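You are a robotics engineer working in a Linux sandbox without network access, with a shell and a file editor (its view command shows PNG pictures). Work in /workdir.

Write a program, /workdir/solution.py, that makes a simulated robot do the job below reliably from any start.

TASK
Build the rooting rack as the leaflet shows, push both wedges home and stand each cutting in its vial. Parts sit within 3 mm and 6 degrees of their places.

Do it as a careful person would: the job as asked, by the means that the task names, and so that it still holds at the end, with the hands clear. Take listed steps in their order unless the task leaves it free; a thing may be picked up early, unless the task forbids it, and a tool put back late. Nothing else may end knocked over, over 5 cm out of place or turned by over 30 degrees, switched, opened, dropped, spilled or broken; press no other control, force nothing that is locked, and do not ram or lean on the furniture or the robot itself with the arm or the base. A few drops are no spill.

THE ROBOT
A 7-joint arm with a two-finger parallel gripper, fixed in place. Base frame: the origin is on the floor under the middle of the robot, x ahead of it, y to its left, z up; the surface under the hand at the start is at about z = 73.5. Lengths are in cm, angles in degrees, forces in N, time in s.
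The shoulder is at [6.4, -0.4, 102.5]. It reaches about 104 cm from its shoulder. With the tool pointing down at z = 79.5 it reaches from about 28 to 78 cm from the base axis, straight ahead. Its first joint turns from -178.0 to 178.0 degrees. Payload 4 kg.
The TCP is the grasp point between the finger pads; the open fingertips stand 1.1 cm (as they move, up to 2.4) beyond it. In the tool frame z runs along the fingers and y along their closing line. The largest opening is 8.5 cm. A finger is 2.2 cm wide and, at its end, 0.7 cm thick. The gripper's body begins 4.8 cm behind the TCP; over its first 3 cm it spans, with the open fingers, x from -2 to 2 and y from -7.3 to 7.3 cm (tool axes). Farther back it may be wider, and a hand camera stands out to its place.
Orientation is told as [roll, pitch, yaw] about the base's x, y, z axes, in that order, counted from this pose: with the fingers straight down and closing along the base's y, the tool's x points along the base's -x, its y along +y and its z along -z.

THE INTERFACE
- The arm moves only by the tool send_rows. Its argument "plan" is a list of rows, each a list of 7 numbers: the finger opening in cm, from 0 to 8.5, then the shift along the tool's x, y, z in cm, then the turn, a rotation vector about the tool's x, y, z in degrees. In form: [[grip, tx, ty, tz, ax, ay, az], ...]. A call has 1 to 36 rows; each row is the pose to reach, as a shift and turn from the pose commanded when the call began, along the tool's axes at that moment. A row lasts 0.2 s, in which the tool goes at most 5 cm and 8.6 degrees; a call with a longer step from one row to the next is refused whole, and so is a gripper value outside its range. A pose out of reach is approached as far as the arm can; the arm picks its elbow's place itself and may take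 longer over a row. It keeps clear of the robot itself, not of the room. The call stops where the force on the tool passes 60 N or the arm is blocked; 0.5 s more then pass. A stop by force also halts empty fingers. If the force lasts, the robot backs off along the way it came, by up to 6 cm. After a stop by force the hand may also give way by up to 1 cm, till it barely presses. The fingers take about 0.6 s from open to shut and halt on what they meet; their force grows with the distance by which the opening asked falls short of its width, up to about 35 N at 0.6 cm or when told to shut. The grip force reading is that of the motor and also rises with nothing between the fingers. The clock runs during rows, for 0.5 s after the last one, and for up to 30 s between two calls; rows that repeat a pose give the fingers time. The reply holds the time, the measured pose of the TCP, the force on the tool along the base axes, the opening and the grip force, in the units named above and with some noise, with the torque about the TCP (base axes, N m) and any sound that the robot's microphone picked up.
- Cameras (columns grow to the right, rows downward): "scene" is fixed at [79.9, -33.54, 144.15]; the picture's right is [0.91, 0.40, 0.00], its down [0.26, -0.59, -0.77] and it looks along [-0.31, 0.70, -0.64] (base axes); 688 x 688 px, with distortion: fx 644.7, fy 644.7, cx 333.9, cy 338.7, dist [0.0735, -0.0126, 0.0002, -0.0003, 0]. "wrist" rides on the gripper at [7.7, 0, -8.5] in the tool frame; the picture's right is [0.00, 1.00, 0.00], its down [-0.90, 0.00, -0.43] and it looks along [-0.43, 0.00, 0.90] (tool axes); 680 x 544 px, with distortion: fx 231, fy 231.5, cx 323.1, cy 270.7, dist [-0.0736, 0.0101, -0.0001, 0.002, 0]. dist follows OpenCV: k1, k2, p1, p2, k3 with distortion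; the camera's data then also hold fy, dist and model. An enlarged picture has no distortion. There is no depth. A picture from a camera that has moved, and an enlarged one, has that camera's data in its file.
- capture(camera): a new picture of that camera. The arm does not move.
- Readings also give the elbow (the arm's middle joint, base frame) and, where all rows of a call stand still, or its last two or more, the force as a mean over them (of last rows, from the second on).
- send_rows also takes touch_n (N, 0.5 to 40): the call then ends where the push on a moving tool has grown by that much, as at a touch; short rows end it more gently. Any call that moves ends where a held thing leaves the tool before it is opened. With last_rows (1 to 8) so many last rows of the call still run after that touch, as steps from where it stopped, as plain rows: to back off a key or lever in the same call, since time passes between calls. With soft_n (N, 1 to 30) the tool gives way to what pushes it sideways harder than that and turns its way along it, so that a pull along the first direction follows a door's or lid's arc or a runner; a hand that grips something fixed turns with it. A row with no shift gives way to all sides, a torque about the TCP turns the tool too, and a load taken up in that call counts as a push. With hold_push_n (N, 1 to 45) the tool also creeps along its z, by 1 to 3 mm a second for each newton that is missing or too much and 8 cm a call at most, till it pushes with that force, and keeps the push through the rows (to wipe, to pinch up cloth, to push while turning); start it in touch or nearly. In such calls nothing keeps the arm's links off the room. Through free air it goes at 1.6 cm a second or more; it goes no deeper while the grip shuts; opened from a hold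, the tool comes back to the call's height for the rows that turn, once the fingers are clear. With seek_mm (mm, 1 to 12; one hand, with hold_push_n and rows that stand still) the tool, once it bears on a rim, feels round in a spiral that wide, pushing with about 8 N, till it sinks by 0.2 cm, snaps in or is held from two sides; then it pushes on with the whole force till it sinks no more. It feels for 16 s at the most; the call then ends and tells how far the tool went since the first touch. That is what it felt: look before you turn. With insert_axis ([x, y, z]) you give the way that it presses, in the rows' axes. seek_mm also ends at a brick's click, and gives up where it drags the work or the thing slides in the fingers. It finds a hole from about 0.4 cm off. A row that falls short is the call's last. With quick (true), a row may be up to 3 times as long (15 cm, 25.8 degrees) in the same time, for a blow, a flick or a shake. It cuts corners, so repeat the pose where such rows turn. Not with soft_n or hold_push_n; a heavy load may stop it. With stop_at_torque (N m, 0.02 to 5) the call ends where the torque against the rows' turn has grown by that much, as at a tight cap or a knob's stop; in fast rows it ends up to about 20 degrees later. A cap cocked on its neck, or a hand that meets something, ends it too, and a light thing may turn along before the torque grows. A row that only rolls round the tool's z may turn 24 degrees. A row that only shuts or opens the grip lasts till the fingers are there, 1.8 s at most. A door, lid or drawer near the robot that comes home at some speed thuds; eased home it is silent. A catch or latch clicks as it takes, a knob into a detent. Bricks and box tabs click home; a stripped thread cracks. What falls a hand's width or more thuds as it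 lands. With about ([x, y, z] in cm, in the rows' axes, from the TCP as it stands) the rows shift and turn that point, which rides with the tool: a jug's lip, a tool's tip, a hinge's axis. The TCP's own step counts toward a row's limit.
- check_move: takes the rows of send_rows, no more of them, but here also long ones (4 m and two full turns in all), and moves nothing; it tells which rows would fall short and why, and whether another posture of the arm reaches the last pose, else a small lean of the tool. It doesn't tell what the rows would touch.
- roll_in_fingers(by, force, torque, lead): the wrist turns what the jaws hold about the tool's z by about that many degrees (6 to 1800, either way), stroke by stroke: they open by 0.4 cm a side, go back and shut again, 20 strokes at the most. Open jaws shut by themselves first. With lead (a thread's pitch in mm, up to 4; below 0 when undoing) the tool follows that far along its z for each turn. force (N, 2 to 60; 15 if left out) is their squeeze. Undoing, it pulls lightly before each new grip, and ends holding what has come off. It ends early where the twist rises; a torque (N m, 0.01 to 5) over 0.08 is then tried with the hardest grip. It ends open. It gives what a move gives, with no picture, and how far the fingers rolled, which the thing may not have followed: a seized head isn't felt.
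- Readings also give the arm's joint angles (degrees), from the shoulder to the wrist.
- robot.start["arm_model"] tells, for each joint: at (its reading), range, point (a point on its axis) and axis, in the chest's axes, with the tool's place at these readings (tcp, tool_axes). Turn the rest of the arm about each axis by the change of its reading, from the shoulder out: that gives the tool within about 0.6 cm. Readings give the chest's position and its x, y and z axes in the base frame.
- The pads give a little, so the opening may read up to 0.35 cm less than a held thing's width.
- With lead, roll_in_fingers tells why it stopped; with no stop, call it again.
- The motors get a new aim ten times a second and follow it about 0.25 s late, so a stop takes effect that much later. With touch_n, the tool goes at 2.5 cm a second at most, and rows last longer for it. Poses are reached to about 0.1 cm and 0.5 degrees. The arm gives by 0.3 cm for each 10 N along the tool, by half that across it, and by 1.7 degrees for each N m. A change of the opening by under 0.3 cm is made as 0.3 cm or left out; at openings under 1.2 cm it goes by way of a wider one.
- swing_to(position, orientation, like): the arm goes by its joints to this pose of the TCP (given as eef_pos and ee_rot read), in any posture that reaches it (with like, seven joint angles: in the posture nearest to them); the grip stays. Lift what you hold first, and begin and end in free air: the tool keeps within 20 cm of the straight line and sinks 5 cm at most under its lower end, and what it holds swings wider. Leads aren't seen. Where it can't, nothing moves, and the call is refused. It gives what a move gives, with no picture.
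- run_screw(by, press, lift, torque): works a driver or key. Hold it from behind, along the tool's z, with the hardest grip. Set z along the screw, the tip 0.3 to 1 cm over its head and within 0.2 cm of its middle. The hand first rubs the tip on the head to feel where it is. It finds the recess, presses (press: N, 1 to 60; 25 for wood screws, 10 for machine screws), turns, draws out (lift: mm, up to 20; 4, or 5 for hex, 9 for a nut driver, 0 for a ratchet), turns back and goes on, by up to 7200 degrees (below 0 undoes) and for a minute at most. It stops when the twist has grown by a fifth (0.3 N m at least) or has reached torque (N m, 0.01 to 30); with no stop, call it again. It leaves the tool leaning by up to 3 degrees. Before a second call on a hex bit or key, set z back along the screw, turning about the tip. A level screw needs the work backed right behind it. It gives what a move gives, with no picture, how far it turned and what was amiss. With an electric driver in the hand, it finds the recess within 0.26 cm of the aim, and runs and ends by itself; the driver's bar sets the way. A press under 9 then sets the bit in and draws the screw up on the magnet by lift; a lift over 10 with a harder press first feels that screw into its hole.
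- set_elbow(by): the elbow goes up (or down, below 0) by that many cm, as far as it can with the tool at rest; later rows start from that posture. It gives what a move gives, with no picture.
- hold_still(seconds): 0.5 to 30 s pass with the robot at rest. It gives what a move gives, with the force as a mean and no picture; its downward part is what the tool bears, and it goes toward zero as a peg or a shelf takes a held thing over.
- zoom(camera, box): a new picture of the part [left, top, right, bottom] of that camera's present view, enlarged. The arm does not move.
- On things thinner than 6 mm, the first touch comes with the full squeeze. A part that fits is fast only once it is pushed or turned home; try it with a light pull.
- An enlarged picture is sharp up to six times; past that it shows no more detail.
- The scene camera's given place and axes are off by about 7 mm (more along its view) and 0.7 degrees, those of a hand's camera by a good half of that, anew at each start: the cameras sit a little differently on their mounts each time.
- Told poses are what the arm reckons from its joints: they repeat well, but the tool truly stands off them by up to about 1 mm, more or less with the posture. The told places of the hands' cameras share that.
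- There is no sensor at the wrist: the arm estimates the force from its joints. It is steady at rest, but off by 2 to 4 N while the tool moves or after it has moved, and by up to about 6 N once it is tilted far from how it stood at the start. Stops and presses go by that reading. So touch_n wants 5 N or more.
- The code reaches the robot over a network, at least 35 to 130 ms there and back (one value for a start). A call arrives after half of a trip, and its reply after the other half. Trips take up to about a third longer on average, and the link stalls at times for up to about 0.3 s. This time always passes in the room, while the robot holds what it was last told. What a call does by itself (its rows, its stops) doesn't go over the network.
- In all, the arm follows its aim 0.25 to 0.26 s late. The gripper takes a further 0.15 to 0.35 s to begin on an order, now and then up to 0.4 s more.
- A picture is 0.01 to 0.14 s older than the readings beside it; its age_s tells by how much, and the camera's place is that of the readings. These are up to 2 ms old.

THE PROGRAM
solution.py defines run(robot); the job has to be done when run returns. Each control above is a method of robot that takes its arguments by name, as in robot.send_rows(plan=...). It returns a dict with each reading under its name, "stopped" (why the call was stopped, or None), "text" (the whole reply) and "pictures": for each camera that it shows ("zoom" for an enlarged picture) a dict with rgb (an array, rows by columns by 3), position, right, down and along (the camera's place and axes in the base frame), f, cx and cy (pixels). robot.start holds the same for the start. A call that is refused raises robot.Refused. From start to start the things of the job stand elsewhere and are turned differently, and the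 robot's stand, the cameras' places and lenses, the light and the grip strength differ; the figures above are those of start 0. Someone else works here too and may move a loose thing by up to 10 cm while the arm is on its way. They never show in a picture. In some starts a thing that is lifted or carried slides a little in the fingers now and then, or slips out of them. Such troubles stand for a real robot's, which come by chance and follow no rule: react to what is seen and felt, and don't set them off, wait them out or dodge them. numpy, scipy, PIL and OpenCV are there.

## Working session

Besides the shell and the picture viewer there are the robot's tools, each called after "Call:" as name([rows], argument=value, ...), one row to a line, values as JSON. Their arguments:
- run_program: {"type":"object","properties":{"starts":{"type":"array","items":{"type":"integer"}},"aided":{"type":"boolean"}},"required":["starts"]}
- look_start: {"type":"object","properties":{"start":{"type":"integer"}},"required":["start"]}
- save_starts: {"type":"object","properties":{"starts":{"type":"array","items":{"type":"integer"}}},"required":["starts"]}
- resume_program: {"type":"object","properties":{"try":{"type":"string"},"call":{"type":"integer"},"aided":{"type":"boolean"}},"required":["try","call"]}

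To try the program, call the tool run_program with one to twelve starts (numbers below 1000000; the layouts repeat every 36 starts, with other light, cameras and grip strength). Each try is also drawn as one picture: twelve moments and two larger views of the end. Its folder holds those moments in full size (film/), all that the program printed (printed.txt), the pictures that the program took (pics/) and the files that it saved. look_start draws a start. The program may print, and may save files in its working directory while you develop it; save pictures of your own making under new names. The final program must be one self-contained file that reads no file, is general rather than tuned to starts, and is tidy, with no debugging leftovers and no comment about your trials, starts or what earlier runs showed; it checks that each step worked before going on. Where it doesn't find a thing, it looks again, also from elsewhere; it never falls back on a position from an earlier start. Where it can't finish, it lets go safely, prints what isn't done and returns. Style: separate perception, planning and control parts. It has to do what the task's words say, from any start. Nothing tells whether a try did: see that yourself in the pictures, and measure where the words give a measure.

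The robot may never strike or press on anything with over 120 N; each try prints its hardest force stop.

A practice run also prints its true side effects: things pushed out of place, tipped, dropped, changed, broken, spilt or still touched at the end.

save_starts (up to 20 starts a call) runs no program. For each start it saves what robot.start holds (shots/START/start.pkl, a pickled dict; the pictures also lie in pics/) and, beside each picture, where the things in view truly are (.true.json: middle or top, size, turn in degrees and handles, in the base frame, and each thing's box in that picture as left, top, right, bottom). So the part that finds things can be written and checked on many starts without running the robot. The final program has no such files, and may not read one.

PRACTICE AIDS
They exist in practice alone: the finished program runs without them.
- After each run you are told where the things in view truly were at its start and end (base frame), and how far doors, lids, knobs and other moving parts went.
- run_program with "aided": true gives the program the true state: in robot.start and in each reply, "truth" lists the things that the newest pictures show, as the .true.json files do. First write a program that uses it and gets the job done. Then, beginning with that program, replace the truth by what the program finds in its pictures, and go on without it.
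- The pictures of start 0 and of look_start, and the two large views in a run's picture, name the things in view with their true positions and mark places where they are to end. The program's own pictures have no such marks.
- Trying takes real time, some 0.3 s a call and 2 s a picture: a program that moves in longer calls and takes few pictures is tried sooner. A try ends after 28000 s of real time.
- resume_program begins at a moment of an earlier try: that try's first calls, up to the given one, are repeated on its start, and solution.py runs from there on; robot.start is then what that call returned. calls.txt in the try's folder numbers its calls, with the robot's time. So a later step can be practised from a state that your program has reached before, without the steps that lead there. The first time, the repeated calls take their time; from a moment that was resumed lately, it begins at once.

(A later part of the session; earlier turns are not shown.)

View /workdir/runs/054_start474/film.png

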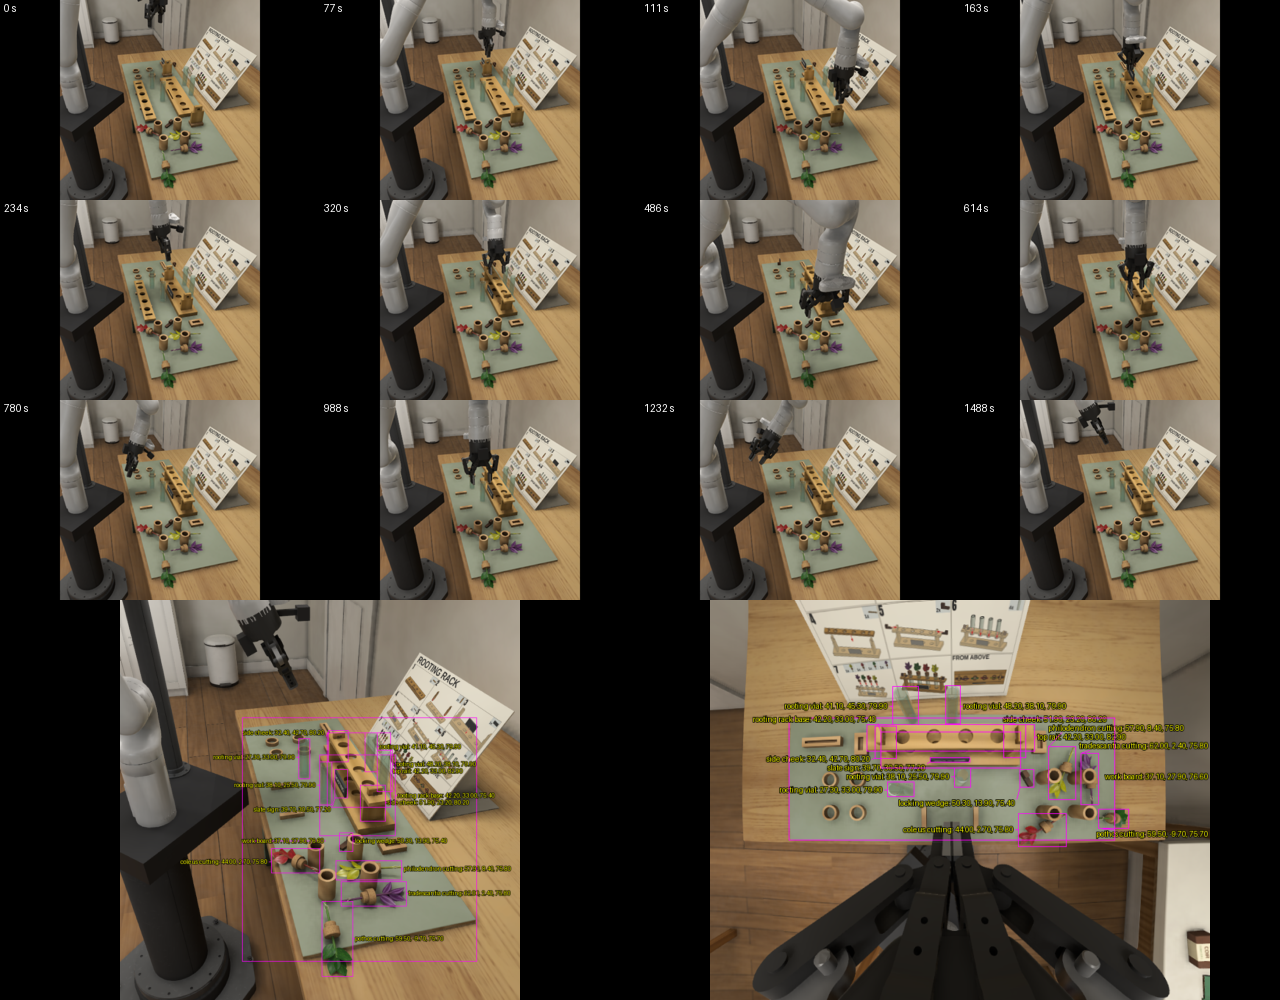

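```bash
cd /workdir && wc -l src/*.py && cat src/34_transfers.py src/32_paths.py
```

```text
   228 src/00_geometry.py
   110 src/10_kit.py
   204 src/12_kinds.py
   172 src/20_fitting.py
    70 src/22_board.py
   196 src/24_finding.py
    54 src/26_leaflet.py
    83 src/30_kinematics.py
    93 src/32_paths.py
   316 src/34_transfers.py
   154 src/40_control.py
   207 src/50_scout.py
   349 src/60_job.py
  2236 total
# ==================================================================================================
# Planning: grasps and transfers
# ==================================================================================================

PLAY = 1.2          # by so much the fingers open wider than a part
LOCKED = 3.0        # the width across a cheek and the head of a wedge that is home
REGRASP = 8.0       # the cost of putting a part down and taking it up again
AWKWARD = 9.0       # the cost from which a transfer is better made in two stages
WORKSPACE = box(BOARD_X, BOARD_Y, (-30, 25))


@lru_cache(maxsize=None)
def hand_sweep(width):
    """The room that the hand takes up, open and shut on a part of this width."""
    shut = hand_skin(width)
    return np.vstack([hand_skin(width + PLAY), shut[shut[:, 2] > -3]]) if width else shut


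@lru_cache(maxsize=None)
def grasps_of(kind):
    """The tool poses in the part's frame that fit round it, with their widths and costs."""
    grasps = []
    for pinch in kind.pinches:
        square = unit(np.cross(pinch.across, Z if pinch.across[2] == 0 else X))
        tools, costs = [], []
        for angle, side, (rank, depth) in itertools.product(
                range(0, 360, 10), (1, -1), enumerate(pinch.depths)):
            z = turn(pinch.across, angle)[:3, :3] @ square
            tools.append(frame(pinch.centre + (depth - fingertip(pinch.width)) * z, z,
                               side * np.cross(pinch.across, z)))
            costs.append(pinch.cost + 0.5 * rank)
        skin = hand_sweep(pinch.width)
        pads = (skin[:, 2] > -1.5) & (np.abs(skin[:, 1]) < pinch.width / 2 + 0.2)
        room = clearance(carried(np.array(tools), skin[~pads]), kind.shape.solids, 0.3)
        grasps += [(tool, pinch.width, cost)
                   for tool, cost, free in zip(tools, costs, room > 0.12) if free]
    return tuple(map(np.array, zip(*grasps)))


@dataclass
class Transfer:
    """A way of taking a part to a goal."""
    part: Part
    grasp: np.ndarray       # the tool in the part's frame
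    width: float
    goal: np.ndarray
    pick: np.ndarray        # the arm's postures at either end
    place: np.ndarray
    cost: float
    seat: Seat = None       # None for a move that only puts the part somewhere else
    is_retreat: bool = False


@dataclass
class Nudge:
    """A way of pushing a part that cannot be gripped where it lies, with the fingers shut."""
    part: Part
    tool: np.ndarray        # where the push starts, in the part's frame
    posture: np.ndarray
    stroke: np.ndarray      # how the tool moves from there
    goal: np.ndarray        # roughly where that takes the part


def first(options):
    """The first of the options that is not None, if any."""
    return next(filter(None, options), None)


def hover_height(tools, width):
    """How far over each tool pose the hand is clear of everything loose."""
    tips = np.array([(x, 0, fingertip(width)) for x in span(1.1)])
    return np.maximum(4.0, ABOVE_VIALS - carried(tools, tips)[..., 2].min(1))


class Planner:
    """Chooses grasps, and the moves that have to come first where a part cannot go directly."""

    def __init__(self, arm, bench):
        self.arm, self.bench = arm, bench
        self.shunned = []   # tool poses at which the hand has been hindered
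        self.staged = set()  # parts that have been put down again to spare the arm an awkward move

    @property
    def kinematics(self):
        return self.arm.kinematics

    def stations(self, tools, widths, without, entry=None):
        """The posture for each tool pose and what it costs; infinite where the hand cannot be.

        With an entry the pose is one of letting go: the hand comes that way and draws back.
        """
        postures, costs = np.zeros((len(tools), 7)), np.full(len(tools), np.inf)
        tilt = np.degrees(np.arccos(np.clip(-tools[:, 2, 2], -1, 1)))
        mishaps = sum(((np.abs(tools - pose) < (0.25, 0.25, 0.25, 1.5)).all((1, 2))
                       for pose in self.shunned), np.zeros(len(tools)))
        ways, skew, shortfall = [(0 * Z, 0)], 0.3, 1.0
        if entry is not None:
            ways, skew, shortfall = [*ways, (entry / 2, 0), (entry, 0), (0 * Z, 3)], 1.0, 0.1
        usable = (tilt < 82) & (np.abs(tools[:, 2, 1]) < skew) & (mishaps < 3)
        solids = self.bench.solids(*without)
        for width in set(widths):
            at, skin = np.flatnonzero(usable & (widths == width)), hand_sweep(width)
            room = np.ones(len(at))
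            for offset, back in ways:
                if len(at):
                    poses = shift(offset) @ tools[at] @ shift(0, 0, -back)
                    room = np.minimum(room, self.room(poses, skin, without))
                    at, room = at[room > 0.2], room[room > 0.2]
            if not len(at):
                continue
            postures[at], valid = self.kinematics.solve(tools[at])
            above = tools[at].copy()
            above[:, :3, 3] += (hover_height(above, width)[:, None] * Z if entry is None
                                else entry + 3 * Z)
            q, reached = self.kinematics.follow(above, postures[at], 6, tolerance=shortfall)
            valid &= (reached & (np.abs(q - postures[at]).max(1) < 40)
                      & (arm_clearance(self.kinematics, postures[at], solids) > 0.5))
            cost = (4 * (1 - room) ** 2 + (tilt[at] / 50) ** 2 + (tilt[at] / 70) ** 10
                    + self.kinematics.strain(postures[at]) + self.kinematics.strain(q)
                    + 2 * mishaps[at])
            costs[at] = np.where(valid, cost, np.inf)
        return postures, costs

    def room(self, tools, skin, without):
        """The hand's clearance; the ground and the rack are better known than the rest."""
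        points, bench = carried(tools, skin), self.bench
        return np.min([np.interp(clearance(points, bench.GROUND, 0.4), (0, 0.2, 0.4), (0, 0.2, 1)),
                       2.5 * clearance(points, bench.rack(*without), 0.4),
                       clearance(points, bench.clutter(*without), 1.0)], 0)

    def swing_cost(self, starts, ends):
        """Grows with the joints' travel, and as the hand strays from over the board on the way."""
        midway = self.kinematics.forward((starts + ends) / 2)[0][:, :3, 3]
        return np.abs(ends - starts).max(1) / 200 + WORKSPACE.distance(midway).clip(0) / 4

    def vacant(self, goals, part, *ignored):
        """Those of the goals at which the part would meet nothing loose."""
        strays = [solid for other in self.bench.loose() if other not in (part, *ignored)
                  for solid in other.solids]
        return goals[clearance(carried(goals, part.kind.shape.skin), strays) > 0.5]

    def transfers(self, part, goals, entry, ignored=()):
        """The ways of taking a part to one of the goals with a single grasp, best first."""
        grasps, widths, costs = grasps_of(part.kind)
        without = part, *ignored
        goals = self.vacant(goals, *without)
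        picks, pick_costs = self.stations(part.pose @ grasps, widths, without)
        ranked = [k for k in np.argsort(costs + pick_costs) if np.isfinite(pick_costs[k])]
        found = []
        while ranked and len(goals):
            if found and min(t.cost for t in found) < (costs + pick_costs)[ranked[0]] + 1.5:
                break
            batch, ranked = np.split(ranked, [max(8, 500 // len(goals))])
            k, j = np.array(list(itertools.product(batch, range(len(goals))))).T
            places, place_costs = self.stations(goals[j] @ grasps[k], widths[k], without, entry)
            total = (costs + pick_costs)[k] + place_costs + self.swing_cost(picks[k], places)
            found += [Transfer(part, grasps[k[i]], widths[k[i]], goals[j[i]], picks[k[i]],
                               places[i], total[i]) for i in np.flatnonzero(np.isfinite(total))]
            ranked = list(ranked)
        return sorted(found, key=lambda transfer: transfer.cost)

    def free_spots(self, part, rest):
        """Poses for setting a part down on the board, well away from the work still to come."""
        places = ground_grid((-40, 40), (-20, 4), 0, 2.0).reshape(-1, 3)
        centred = shift(-apply(rest, part.kind.shape.skin.mean(0)) * (1, 1, 0)) @ rest
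        things = [s for s in self.bench.solids(part) if s not in self.bench.GROUND]
        waiting = self.bench.loose(CHEEKS, SLATES, RAILS, WEDGES, VIALS)
        needed = BASE.solids + [s for other in waiting if other is not part for s in other.solids]
        stretch = norm((places - self.kinematics.shoulder)[:, :2], axis=1)
        merit = (0.5 * np.minimum(distance_from(needed, places + Z), 10)
                 - 0.3 * np.abs(stretch - 50).clip(10))
        spots = []
        for yaw in range(0, 360, 30):
            poses = np.array([shift(place) @ turn(Z, yaw) @ centred for place in places])
            points = carried(poses, part.kind.shape.skin[::3])
            room = clearance(points, things, 4.0)
            inside = box(BOARD_X, BOARD_Y, span(99)).distance(points).max(1) < -1.0
            score = np.where(inside & (room > 0.8), merit + room, -np.inf)
            for _ in range(2):
                best = np.argmax(score)
                if np.isfinite(score[best]):
                    spots.append(poses[best])
                score[norm(places - places[best], axis=1) < 8] = -np.inf
        return np.array(spots).reshape(-1, 4, 4)

    def aside(self, part, depth=1):
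        """A transfer that gets a part out of the way, or first one that hinders this."""
        rest = max(part.kind.rests, key=lambda rest: rest[2, :3] @ part.pose[2, :3])
        spots = self.free_spots(part, rest)
        spots = spots[norm(spots[:, :3, 3] - part.pose[:3, 3], axis=1) > 6]
        return (first(self.transfers(part, spots, Z))
                or (self.clearing(part, spots, Z, depth - 1) if depth and len(spots) else None))

    def blockers(self, part, goals, entry):
        """The loose things that have to make way before a part can go to one of the goals."""
        ends = np.array([part.points.mean(0), goals[0, :3, 3]])
        away = {other: distance_from(other.solids, ends).min()
                for other in self.bench.known(VIALS, WEDGES, *CUTTINGS.values())
                if other is not part}
        suspects = [other for other in sorted(away, key=away.get)[:4] if away[other] < 14]
        enough = []
        if not suspects or not self.transfers(part, goals, entry, suspects):
            return
        for count in range(1, len(suspects) + 1):
            for group in itertools.combinations(suspects, count):
                is_least = not any(smaller.issubset(group) for smaller in enough)
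                if is_least and self.transfers(part, goals, entry, group):
                    enough.append(set(group))
                    yield from group

    def clearing(self, part, goals, entry, depth=1):
        """A transfer that takes away something loose that is in the way."""
        return first(self.aside(other, depth) for other in self.blockers(part, goals, entry))

    def staging(self, part, goals, entry):
        """The first of the transfers that take a part to a goal by way of putting it down."""
        grasps, widths, costs = grasps_of(part.kind)

        def costs_at(poses, entry=None):
            return np.array([self.stations(pose @ grasps, widths, [part], entry)[1]
                             for pose in poses])

        at_start, goals = costs_at([part.pose]), self.vacant(goals, part)
        spots = np.concatenate([self.free_spots(part, rest) for rest in part.kind.rests])
        if np.isinf(at_start).all() or not len(spots) or not len(goals):
            return None
        at_spot, onward = costs_at(spots), costs_at(goals, entry).min(0)
        for _ in range(3):  # what remains to do from each spot, and with each grasp
            remains = (at_spot + costs + onward).min(1)
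            onward = np.minimum(onward, (at_spot + REGRASP + remains[:, None]).min(0))
        total = (at_start + costs + at_spot).min(1) + remains
        return first(move for k in np.argsort(total) if total[k] < np.inf
                     for move in self.transfers(part, spots[[k]], Z))

    def pressing(self, seat, part):
        """The tool pose and posture in which the fingers hold a wedge's head against its cheek."""
        tips = np.array([frame((-0.7, 0, 0.95 + 0.6 * abs(lean)), lean * Y - Z, side * Y)
                         for lean in np.linspace(-0.6, 0.6, 9) for side in (1, -1)])
        tools = self.bench.base @ seat.pose @ tips @ shift(0, 0, -fingertip(LOCKED))
        postures, costs = self.stations(tools, np.full(len(tools), LOCKED + 2), [part])
        best = np.argmin(costs + np.abs(postures - self.arm.joints).max(1) / 400)
        return (tools[best], postures[best]) if costs[best] < np.inf else None

    def pushers(self, part, middle, way):
        """Poses of the shut hand just behind a part that is to be pushed one way."""
        poses, backed = [], np.array([shift(-back * way) for back in np.arange(0.8, 4, 0.2)])
        outward = unit((middle - self.kinematics.shoulder) * (1, 1, 0))
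        for side, lean in itertools.product(range(0, 360, 90), (0, 0.15, 0.4)):
            tip = frame(middle + 0.4 * Z, lean * outward - Z, heading(bearing(way) + side))
            tools = backed @ tip @ shift(0, 0, -fingertip(0))
            clear = clearance(carried(tools, hand_skin(0)), part.solids) > 0.14
            poses += [tools[np.argmax(clear)]] if clear.any() else []
        return np.array(poses).reshape(-1, 4, 4)

    def nudging(self, part):
        """A push that gets a part to where the fingers fit round it."""
        shape, (grasps, widths, costs) = part.kind.shape, grasps_of(part.kind)
        body = part.solids[0].pose[:3, 3]
        things = [solid for solid in self.bench.solids(part) if solid not in self.bench.GROUND]
        along = bearing(apply(part.pose, np.ptp(shape.skin, axis=0) ** 4) - part.pose[:3, 3])
        best = np.inf, None
        for angle, distance in itertools.product(range(0, 360, 30), (2.0, 3.5, 5.0)):
            way = heading(along + angle)
            path = np.array([shift(d * way) @ part.pose for d in np.linspace(0, distance, 6)])
            room = clearance(carried(path, shape.skin), things)
            jam = max(0, min(room[0], 0) - room.min())
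            tools = self.pushers(part, body, way)
            if jam > 0.8 or not len(tools):
                continue
            shut, stroke = np.zeros(len(tools)), (distance + 0.3) * way
            postures, start_costs = self.stations(tools, shut, [part])
            cost = start_costs + self.stations(shift(stroke) @ tools, shut, [part])[1]
            k = np.argmin(cost)
            cost = cost[k] + 0.3 * distance + 6 * jam + abs(np.sin(np.radians(angle)))
            if cost < best[0]:
                cost += (costs + self.stations(path[-1] @ grasps, widths, [part])[1]).min()
            if cost < best[0]:
                best = cost, Nudge(part, inv(part.pose) @ tools[k], postures[k], stroke, path[-1])
        return best[1]

    def next_move(self, seat):
        """The next transfer or nudge towards filling the seat; None if there is none."""
        parts, goals = self.bench.known(seat.kind), seat.goals(self.bench.base)
        parts.sort(key=lambda part: norm(part.pose[:3, 3] - goals[0, :3, 3]))
        direct, moves = [], (first(self.transfers(part, goals, seat.entry)) for part in parts)
        for move in filter(None, moves):
            direct.append(replace(move, seat=seat))
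            if move.cost < AWKWARD or move.part in self.staged:
                return direct[-1]
        if direct:
            move = min(direct, key=lambda move: move.cost)
            self.staged.add(move.part)
            staging = self.staging(move.part, goals, seat.entry)
            return staging if staging and staging.cost < move.cost - 3 else move
        blockers = (other for part in parts for other in self.blockers(part, goals, seat.entry))
        return (first(helper(part, goals, seat.entry)
                      for helper in (self.clearing, self.staging) for part in parts)
                or first(self.nudging(part) for part in itertools.chain(blockers, parts)
                         if part.kind is not VIALS))

    def onward(self, move, goals=None, drop=0.0):
        """The best way on with the grasp that the hand has; None if there is none."""
        if goals is None:
            goals = move.seat.goals(self.bench.base) if move.seat else move.goal[None]
        tools, entry = shift(drop * Z) @ goals @ move.grasp, move.seat.entry if move.seat else Z
        places, costs = self.stations(tools, np.full(len(goals), move.width), [move.part], entry)
        best = np.argmin(costs + 2 * self.swing_cost(self.arm.joints, places))
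        return replace(move, goal=goals[best], place=places[best]) if costs[best] < np.inf else None

    def retreat(self, move):
        """A way of putting down the part in the hand; at a pinch, back where it was taken up."""
        back = replace(move, seat=None, goal=move.part.hints[0], place=move.pick, is_retreat=True)
        spots = np.concatenate([self.free_spots(move.part, rest) for rest in move.part.kind.rests])
        return first(self.onward(back, spots, drop) for drop in (0, 0.8, 1.6) if len(spots)) or back


def clearance(points, solids, most=2.0):
    """For each set of points, its least distance from the solids, up to a cap."""
    least = np.full(len(points), most)
    owner, points = np.repeat(np.arange(len(points)), points.shape[1]), points.reshape(-1, 3)
    low, high = points.min(0), points.max(0)
    for solid in solids:
        centre, reach = solid.pose[:3, 3], np.abs(solid.pose[:3, :3]) @ solid.half + most
        if (centre + reach > low).all() and (centre - reach < high).all():
            near = np.flatnonzero(points[:, 2] < centre[2] + reach[2])
            for axis in (0, 1):
                near = near[np.abs(points[near, axis] - centre[axis]) < reach[axis]]
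            np.minimum.at(least, owner[near], solid.distance(points[near]))
    return least


def carried(poses, points):
    """The points, given in the tool frame, at each of the tool's poses."""
    return points @ poses[:, :3, :3].transpose(0, 2, 1) + poses[:, None, :3, 3]


def arm_clearance(kinematics, q, solids):
    """How far forearm and wrist stay from the solids."""
    poses, joints, _ = kinematics.forward(q)
    wrist = joints[:, 5, None]
    ends = np.stack([joints[:, 3], poses[:, :3, 3] - 22 * poses[:, :3, 2]], 1)
    spine = np.hstack([wrist + share * (ends - wrist) for share in (0, 0.3, 0.6, 1)])
    return clearance(spine, solids, 8.0) - 5.5


def between(*postures):
    """Closely spaced postures along straight lines in joint space."""
    legs = [np.linspace(a, b, int(np.abs((b - a) * (2, 2, 1, 2, 1, 1, 1)).max() / 6) + 2)[1:]
            for a, b in zip(postures, postures[1:])]
    return np.vstack(legs)


def waypoints(kinematics, ends):
    """Postures that a route may pass: its ends, the same raised, and some strewn in between."""
    random, poses, found = np.random.default_rng(0), kinematics.forward(ends)[0], [ends]
    inward = unit((kinematics.shoulder - poses[:, :3, 3]) * (1, 1, 0))
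    for rise in (2, 4, 7, 11, 16, 22):
        raised = shift(rise * Z) @ poses
        above, reached = kinematics.follow(raised, found[-1])
        raised[~reached, :3, 3] += 0.4 * rise * inward[~reached]
        found.append(kinematics.follow(raised, above)[0])
    strewn = (ends[0] + random.random((60, 1)) * (ends[1] - ends[0]) + (0, -20, 0, 5, 0, 0, 0)
              + random.normal(size=(60, 7)) * (10, 12, 0, 12, 15, 15, 15))
    return np.vstack([*found, strewn[kinematics.allowed(strewn)]])


def plan_route(kinematics, start, goal, points, solids):
    """Postures to pass from start to goal that keep the points (tool frame) clear; or None."""
    ends = kinematics.forward(np.array([start, goal]))[0]
    tight = clearance(carried(ends, points), solids, 3.0) - 0.2
    if tight[1] < -0.2:
        return None

    def clear(postures):
        tools = kinematics.forward(postures)[0]
        away = norm(tools[:, None, :3, 3] - ends[:, :3, 3], axis=2)
        needed = np.minimum(2.8, (tight + 0.15 * np.maximum(0, away - 3)).min(1))
        return ((clearance(carried(tools, points), solids, 3.0) >= needed)
                & (arm_clearance(kinematics, postures, solids) > 0))

    nodes = waypoints(kinematics, np.array([start, goal]))
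    nodes = np.vstack([nodes[:2], nodes[2:][clear(nodes[2:])]])
    lengths = 15 + norm((nodes - nodes[:, None]) * (2, 2, 1, 1.5, 0.7, 0.7, 0.4), axis=2)
    passable = lru_cache(None)(lambda a, b: clear(between(nodes[a], nodes[b])).all())
    while True:
        toward_goal, path = dijkstra(lengths, indices=1, return_predecessors=True)[1], [0]
        if toward_goal[0] < 0:
            return None
        while path[-1] != 1:
            path.append(toward_goal[path[-1]])
        blocked = next((leg for leg in zip(path, path[1:]) if not passable(*leg)), None)
        if blocked is None:
            return nodes[path[1:]]
        lengths[blocked] = lengths[blocked[::-1]] = np.inf


def leaning(position, side, lean):
    """A tool pose with the camera towards a bearing and the fingers leaning away from it."""
    return frame(position, -Z - np.tan(np.radians(lean)) * heading(side), heading(side))


def lookout(kinematics, tool, points, solids):
    """The posture that comes nearest to a tool pose, raised where something tall stands."""
    goals = np.array([shift(rise * Z) @ tool for rise in range(0, 20, 2)])
    q = np.clip(kinematics.solve(goals)[0], kinematics.low, kinematics.high)
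    q = kinematics.follow(goals, q)[0]
    return q[np.argmax(clearance(carried(kinematics.forward(q)[0], points), solids, 3.0))]
```

```bash
cd /workdir && cat src/60_job.py
```

```text
# ==================================================================================================
# Control: picking, placing and fitting
# ==================================================================================================

TOUCH = 8.0     # N; a push that counts as a touch
SQUEEZE = 1.0   # by so much the opening asked falls short of the width of a hard part
PARKED = leaning((0, -16, 32), 90, -25)

# Where to aim after each miss: along the hand camera's line of sight, which it judges worst,
# and across it.
FEELERS = 0.12 * np.array([(0, 0), (0, 0), (1, 0), (-1, 0), (0, 1), (0, -1)])


def rocked(stroke):
    """Shifts along a stroke that go up and down through the play of a wedge in its slot.

    A wedge that rubs all the way drags the loose rack along.
    """
    rows = np.arange(29)
    heights = 0.1 * np.cos(np.pi * rows / 3) * np.minimum(1, (28 - rows) / 5)
    return np.outer(np.minimum(1, rows / 21), stroke) + np.outer(heights, Z)


def feed_path(entry):
    """The offsets from its goal that a part passes on its way into a seat."""
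    length, out = norm(entry), unit(entry)
    to_go = [length + 0.3]
    if not out[2]:
        return to_go[0] * out + 0.05 * Z + rocked(-to_go[0] * out)
    while to_go[-1] > -0.08:
        is_free = 1.6 < to_go[-1] < length - 0.5
        to_go.append(max(-0.08, to_go[-1] - (0.4 if is_free else 0.12)))
    return np.outer(to_go, out)


class Hand:
    """Carries out transfers, checking each step by sight and touch."""

    def __init__(self, arm, bench, scout, planner):
        self.arm, self.bench, self.scout, self.planner = arm, bench, scout, planner
        self.move = None            # the transfer whose part is in the fingers
        self.target = np.eye(4)     # the tool pose that the hand is making for

    @property
    def load(self):
        return [self.move.part] if self.move else []

    def points(self):
        """The hand and what it holds, in the tool frame."""
        held = [apply(inv(self.move.grasp), part.kind.shape.skin) for part in self.load]
        return np.vstack([hand_skin(round(self.arm.width, 1)), *held])

    def over(self, tool, posture):
        """The pose raised till hand and load are clear of everything loose, and its posture."""
        tool = shift(max(0, ABOVE_VIALS - apply(tool, self.points())[:, 2].min()) * Z) @ tool
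        postures, reached = self.arm.kinematics.follow(tool[None], posture[None])
        return tool if reached[0] else self.arm.kinematics.forward(postures)[0][0], postures[0]

    def rise(self):
        self.arm.glide(self.over(self.arm.aim, self.arm.joints)[0], 3.0)

    def go_over(self, tool, posture, offset=0 * Z):
        self.target = tool
        posture = self.over(shift(offset) @ tool, posture)[1]
        self.arm.travel(posture, self.points(), self.bench.obstacles(*self.load))

    def lower(self, tool):
        """Goes straight to a pose near things; nothing should be met on the way."""
        if self.arm.glide(tool, touch_n=TOUCH) or gap(self.arm.tool, tool)[0] > 0.5:
            raise Hindered("the hand was held up")

    def reach(self, part, grasp, width, posture):
        """Brings the hand to a pose given in a part's frame, looking at the part on the way."""
        def tool():
            if self.planner.room((part.pose @ grasp)[None], hand_sweep(width), [part])[0] < 0.06:
                raise Setback(f"no room for the fingers at the {part.kind.name}")
            return part.pose @ grasp

        self.arm.grip(width and width + PLAY)
        self.go_over(part.pose @ grasp, posture, 3.5 * Z)
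        self.scout.check_around(self.scout.confirm(part), part)
        if self.arm.tool[2, 3] > tool()[2, 3] + 5:
            self.lower(shift(2.5 * Z) @ tool())
            self.scout.confirm(part)
        self.lower(tool())

    def nudge(self, push):
        arm, part = self.arm, push.part
        self.reach(part, push.tool, 0, push.posture)
        arm.glide(shift(push.stroke) @ arm.aim, 0.3, touch_n=6)
        arm.glide(shift(-0.3 * unit(push.stroke)) @ arm.aim)
        part.pose = push.goal
        part.lose()
        self.rise()

    def pick(self, move):
        arm, part = self.arm, move.part
        self.reach(part, move.grasp, move.width, move.pick)
        if part.kind.is_soft:
            arm.grip_gently(move.width)
        else:
            arm.grip(max(0, move.width - SQUEEZE))
        give = 0.9 if part.kind.is_soft else 0.5
        if not (arm.feels_something and -0.3 < move.width - arm.width < give):
            arm.grip(move.width + PLAY)
            part.lose()
            raise Hindered(f"the {part.kind.name} was not gripped")
        self.move, arm.hold = move, "light" if part.kind.is_soft else "firm"
        part.lose()
        arm.glide(shift(1.5 * Z) @ arm.aim, 0.5)
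        self.rise()

    def let_go(self):
        arm, move, self.move = self.arm, self.move, None
        arm.grip(move.width + PLAY)
        arm.glide(arm.aim @ shift(0, 0, -3), 1.0)

    def replan(self):
        """Finds a way on with the grasp that the hand has, or else one to put the load down."""
        self.move = self.planner.onward(self.move) or self.planner.retreat(self.move)

    def give_back(self, reason):
        self.move = self.planner.retreat(self.move)
        raise Setback(f"the {self.move.part.kind.name} {reason}")

    def adopt(self, grasp):
        """Takes over the grasp as it was measured, and plans anew if the load has slid."""
        move = self.move
        if grasp is None:
            self.scout.elusive.add(move.part)
            if move.seat:
                self.give_back("cannot be made out in the fingers")
            return
        (distance, angle), move.grasp = gap(move.grasp, grasp), grasp
        if distance > 0.5 or angle > 4:
            self.replan()
            raise Setback(f"the {move.part.kind.name} has slid in the fingers")

    def seen_grasp(self):
        region = [apply(self.arm.tool @ inv(self.move.grasp), self.move.part.kind.shape.skin)]
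        views = self.scout.sight(region) + self.scout.sight(region, "scene")[1:]
        return self.scout.in_hand(views, self.move)

    def has_load(self):
        """Whether the load is still in the fingers; a light hold is not always felt."""
        return (self.arm.feels_something
                or self.arm.hold == "light" and self.seen_grasp() is not None)

    def set_down(self):
        arm, move = self.arm, self.move
        self.go_over(move.goal @ move.grasp, move.place)
        self.adopt(self.seen_grasp())
        self.lower(shift(2.0 * Z) @ move.goal @ move.grasp)
        arm.glide(move.goal @ move.grasp, 0.2, touch_n=6)
        self.let_go()
        move.part.pose = move.goal
        if move.is_retreat:  # it may not have been held as it seemed
            move.part.lose()
        self.rise()

    def gauge(self, place):
        """Looks at the load at its seat; gives the grasp, the way to go and the line of sight."""
        arm, move = self.arm, self.move
        views = self.scout.at_rack(move.seat, move.part, arm.tool @ inv(move.grasp))
        grasp = self.scout.in_hand(views, move)
        pose = inv(self.bench.base) @ arm.tool @ inv(move.grasp if grasp is None else grasp)
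        return grasp, (pose - place)[:3, 3] @ unit(move.seat.entry), views[0].eye - arm.tool[:3, 3]

    def feed(self, tools, pushes):
        """Follows tool poses till a touch; pushes on down from one that may only be a rub."""
        for _ in range(pushes):
            if not self.arm.trace(tools, touch_n=6):
                return
            below = [tool for tool in tools if tool[2, 3] < self.arm.tool[2, 3] - 0.05]
            if not 2 < len(below) < len(tools) - 1:
                return
            tools = below

    def find_socket(self, place, grasp, to_go):
        """Swings a vial about its hole in the rail till its foot enters the socket.

        Drawn back through the rail, it would lift the frame off the base.
        """
        move, hole = self.move, (RAIL_SEAT + 0.5 - SOCKET_FLOOR) * Z
        for feeler in FEELERS[1:]:
            if to_go < 0.85 or grasp is None or gap(grasp, move.grasp)[1] > 8:
                return
            move.grasp = grasp
            swung = self.bench.base @ place @ twist([*hole, *15 * feeler, 0]) @ shift(-hole)
            self.feed([swung @ shift(offset) @ grasp for offset in feed_path(to_go * Z)], 3)
            grasp, to_go, _ = self.gauge(place)

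    def slide_in(self, place):
        """Feeds the load into its seat, by sight and till a touch."""
        arm, move, entry = self.arm, self.move, self.move.seat.entry
        length, out = norm(entry), unit(entry)

        def tool_at(offset):
            return self.bench.base @ shift(offset) @ place @ move.grasp

        self.lower(tool_at(entry + 0.8 * out + 0.25 * Z))
        grasp, _, sight = self.gauge(place)
        across = unit(np.cross(out, sight))
        for feeler in FEELERS:
            self.adopt(grasp)
            path = feed_path(entry) + feeler @ [np.cross(out, across), across]
            arm.glide(tool_at(path[0]), 0.5)
            self.feed([*map(tool_at, path[1:])], 4 if out[2] else 1)
            grasp, to_go, _ = self.gauge(place)
            if move.part.kind is VIALS and to_go < length - 0.9:
                return self.find_socket(place, grasp, to_go)
            if to_go < (0.45 if out[2] else 0.8):
                return
            back = self.bench.base[:3, :3] @ out * max(1.5, length + 0.8 - to_go)
            arm.trace([shift(offset) @ arm.aim for offset in rocked(back)])
            grasp, _, _ = self.gauge(place)
        self.give_back("would not go in")

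    def fit(self):
        """Takes the load to its seat and lets go of it there."""
        move, seat, part = self.move, self.move.seat, self.move.part
        place = inv(self.bench.base) @ move.goal
        part.hints = part.hints[0], move.goal
        self.go_over(move.goal @ move.grasp, move.place, seat.entry + Z)
        self.adopt(self.seen_grasp())
        self.slide_in(place)
        self.let_go()
        self.scout.check_seated(seat, part, place)
        self.rise()

    def press_home(self, seat, part):
        """Squeezes a started wedge and its cheek together, which leaves the rack where it is."""
        arm, bench, plan = self.arm, self.bench, self.planner.pressing(seat, part)
        if plan is None:
            raise Setback("no room for the fingers at the wedge")
        way = (part.pose - bench.base @ seat.pose)[:3, 3] * (1, 1, 0)
        arm.grip(LOCKED + norm(way) + PLAY)
        self.go_over(*plan)
        self.lower(shift(way / 2) @ plan[0])
        arm.glide(plan[0], 0.2)
        arm.grip(LOCKED - SQUEEZE)
        is_home = -0.4 < arm.width - LOCKED < 0.1
        arm.grip(LOCKED + PLAY)
        self.rise()
        self.scout.check_seated(seat, part, seat.pose)
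        if not is_home:
            raise Setback("the wedge did not go home")

    def recover(self, setback=None):
        """Gets the hand back into free air after a setback, and steers clear of the same again."""
        with suppress(Setback):
            if self.move and not self.has_load():
                self.let_go()
            self.rise()
        if isinstance(setback, Hindered):
            self.planner.shunned.append(self.target)
            if self.move:
                self.replan()

    def withdraw(self):
        """Puts down whatever is in the fingers, and takes the hand well away."""
        arm = self.arm
        for _ in range(4):
            with suppress(Setback):
                self.recover()
                if self.move:
                    self.move = self.planner.retreat(self.move)
                    self.set_down()
                self.go_over(arm.aim, arm.joints, 8 * Z)
                points, solids = self.points(), self.bench.obstacles()
                return arm.travel(lookout(arm.kinematics, PARKED, points, solids), points, solids)


# ==================================================================================================
# The job
# ==================================================================================================

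ATTEMPTS = 24   # transfers and setbacks that one seat may take


class Job:
    def __init__(self, robot):
        self.arm, self.bench, self.seats = Arm(robot), Bench(), []
        self.scout = Scout(self.arm, self.bench)
        self.planner = Planner(self.arm, self.bench)
        self.hand = Hand(self.arm, self.bench, self.scout, self.planner)
        self.unfound = []   # what the last search did not turn up

    def begin(self, seat):
        """Takes up the part that has to move next, or pushes it free."""
        bench = self.bench
        if bench.lost() != self.unfound or not bench.known(seat.kind):
            self.scout.search(is_repeat=bench.lost() == self.unfound)
            self.unfound = bench.lost()
        for part in bench.known(seat.kind):
            if seat.takes(bench.base, part.pose):
                if seat.kind is WEDGES:
                    self.hand.press_home(seat, part)
                return bench.accept(seat, part)
        move = self.planner.next_move(seat)
        if move is None:
            for part in bench.known(seat.kind):
                part.lose()
            raise Setback(f"no {seat.kind.name} is to be had")
        return self.hand.nudge(move) if isinstance(move, Nudge) else self.hand.pick(move)

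    def step(self, seat):
        if not self.hand.move:
            self.begin(seat)
        if self.hand.move:
            self.hand.fit() if self.hand.move.seat else self.hand.set_down()

    def fill(self, seat):
        for _ in range(ATTEMPTS):
            try:
                self.step(seat)
            except Setback as setback:
                print(f"{seat.name}: {setback}")
                self.hand.recover(setback)
            if seat.part:
                return
        raise GiveUp(f"the {seat.name} could not be fitted")

    def build(self):
        self.unfound = self.bench.lost()
        first_wedge, last_wedge = (seat for seat in self.seats if seat.kind is WEDGES)
        for seat in self.seats:
            self.fill(seat)
            if seat is last_wedge:  # the frame rocks till then, which eases the first one
                first_wedge.part.fitted, first_wedge.part = False, None
                self.fill(first_wedge)

    def run(self):
        try:
            self.seats = rack_seats(self.scout.survey())
            self.build()
        except (GiveUp, Setback, self.arm.robot.Refused) as reason:
            print(f"Giving up: {reason}.")
        finally:
            if self.seats:
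                self.hand.withdraw()
        undone = ", ".join(seat.name for seat in self.seats if not seat.part) or "nothing"
        print("Not done:", undone if self.seats else "everything")


def run(robot):
    Job(robot).run()
```

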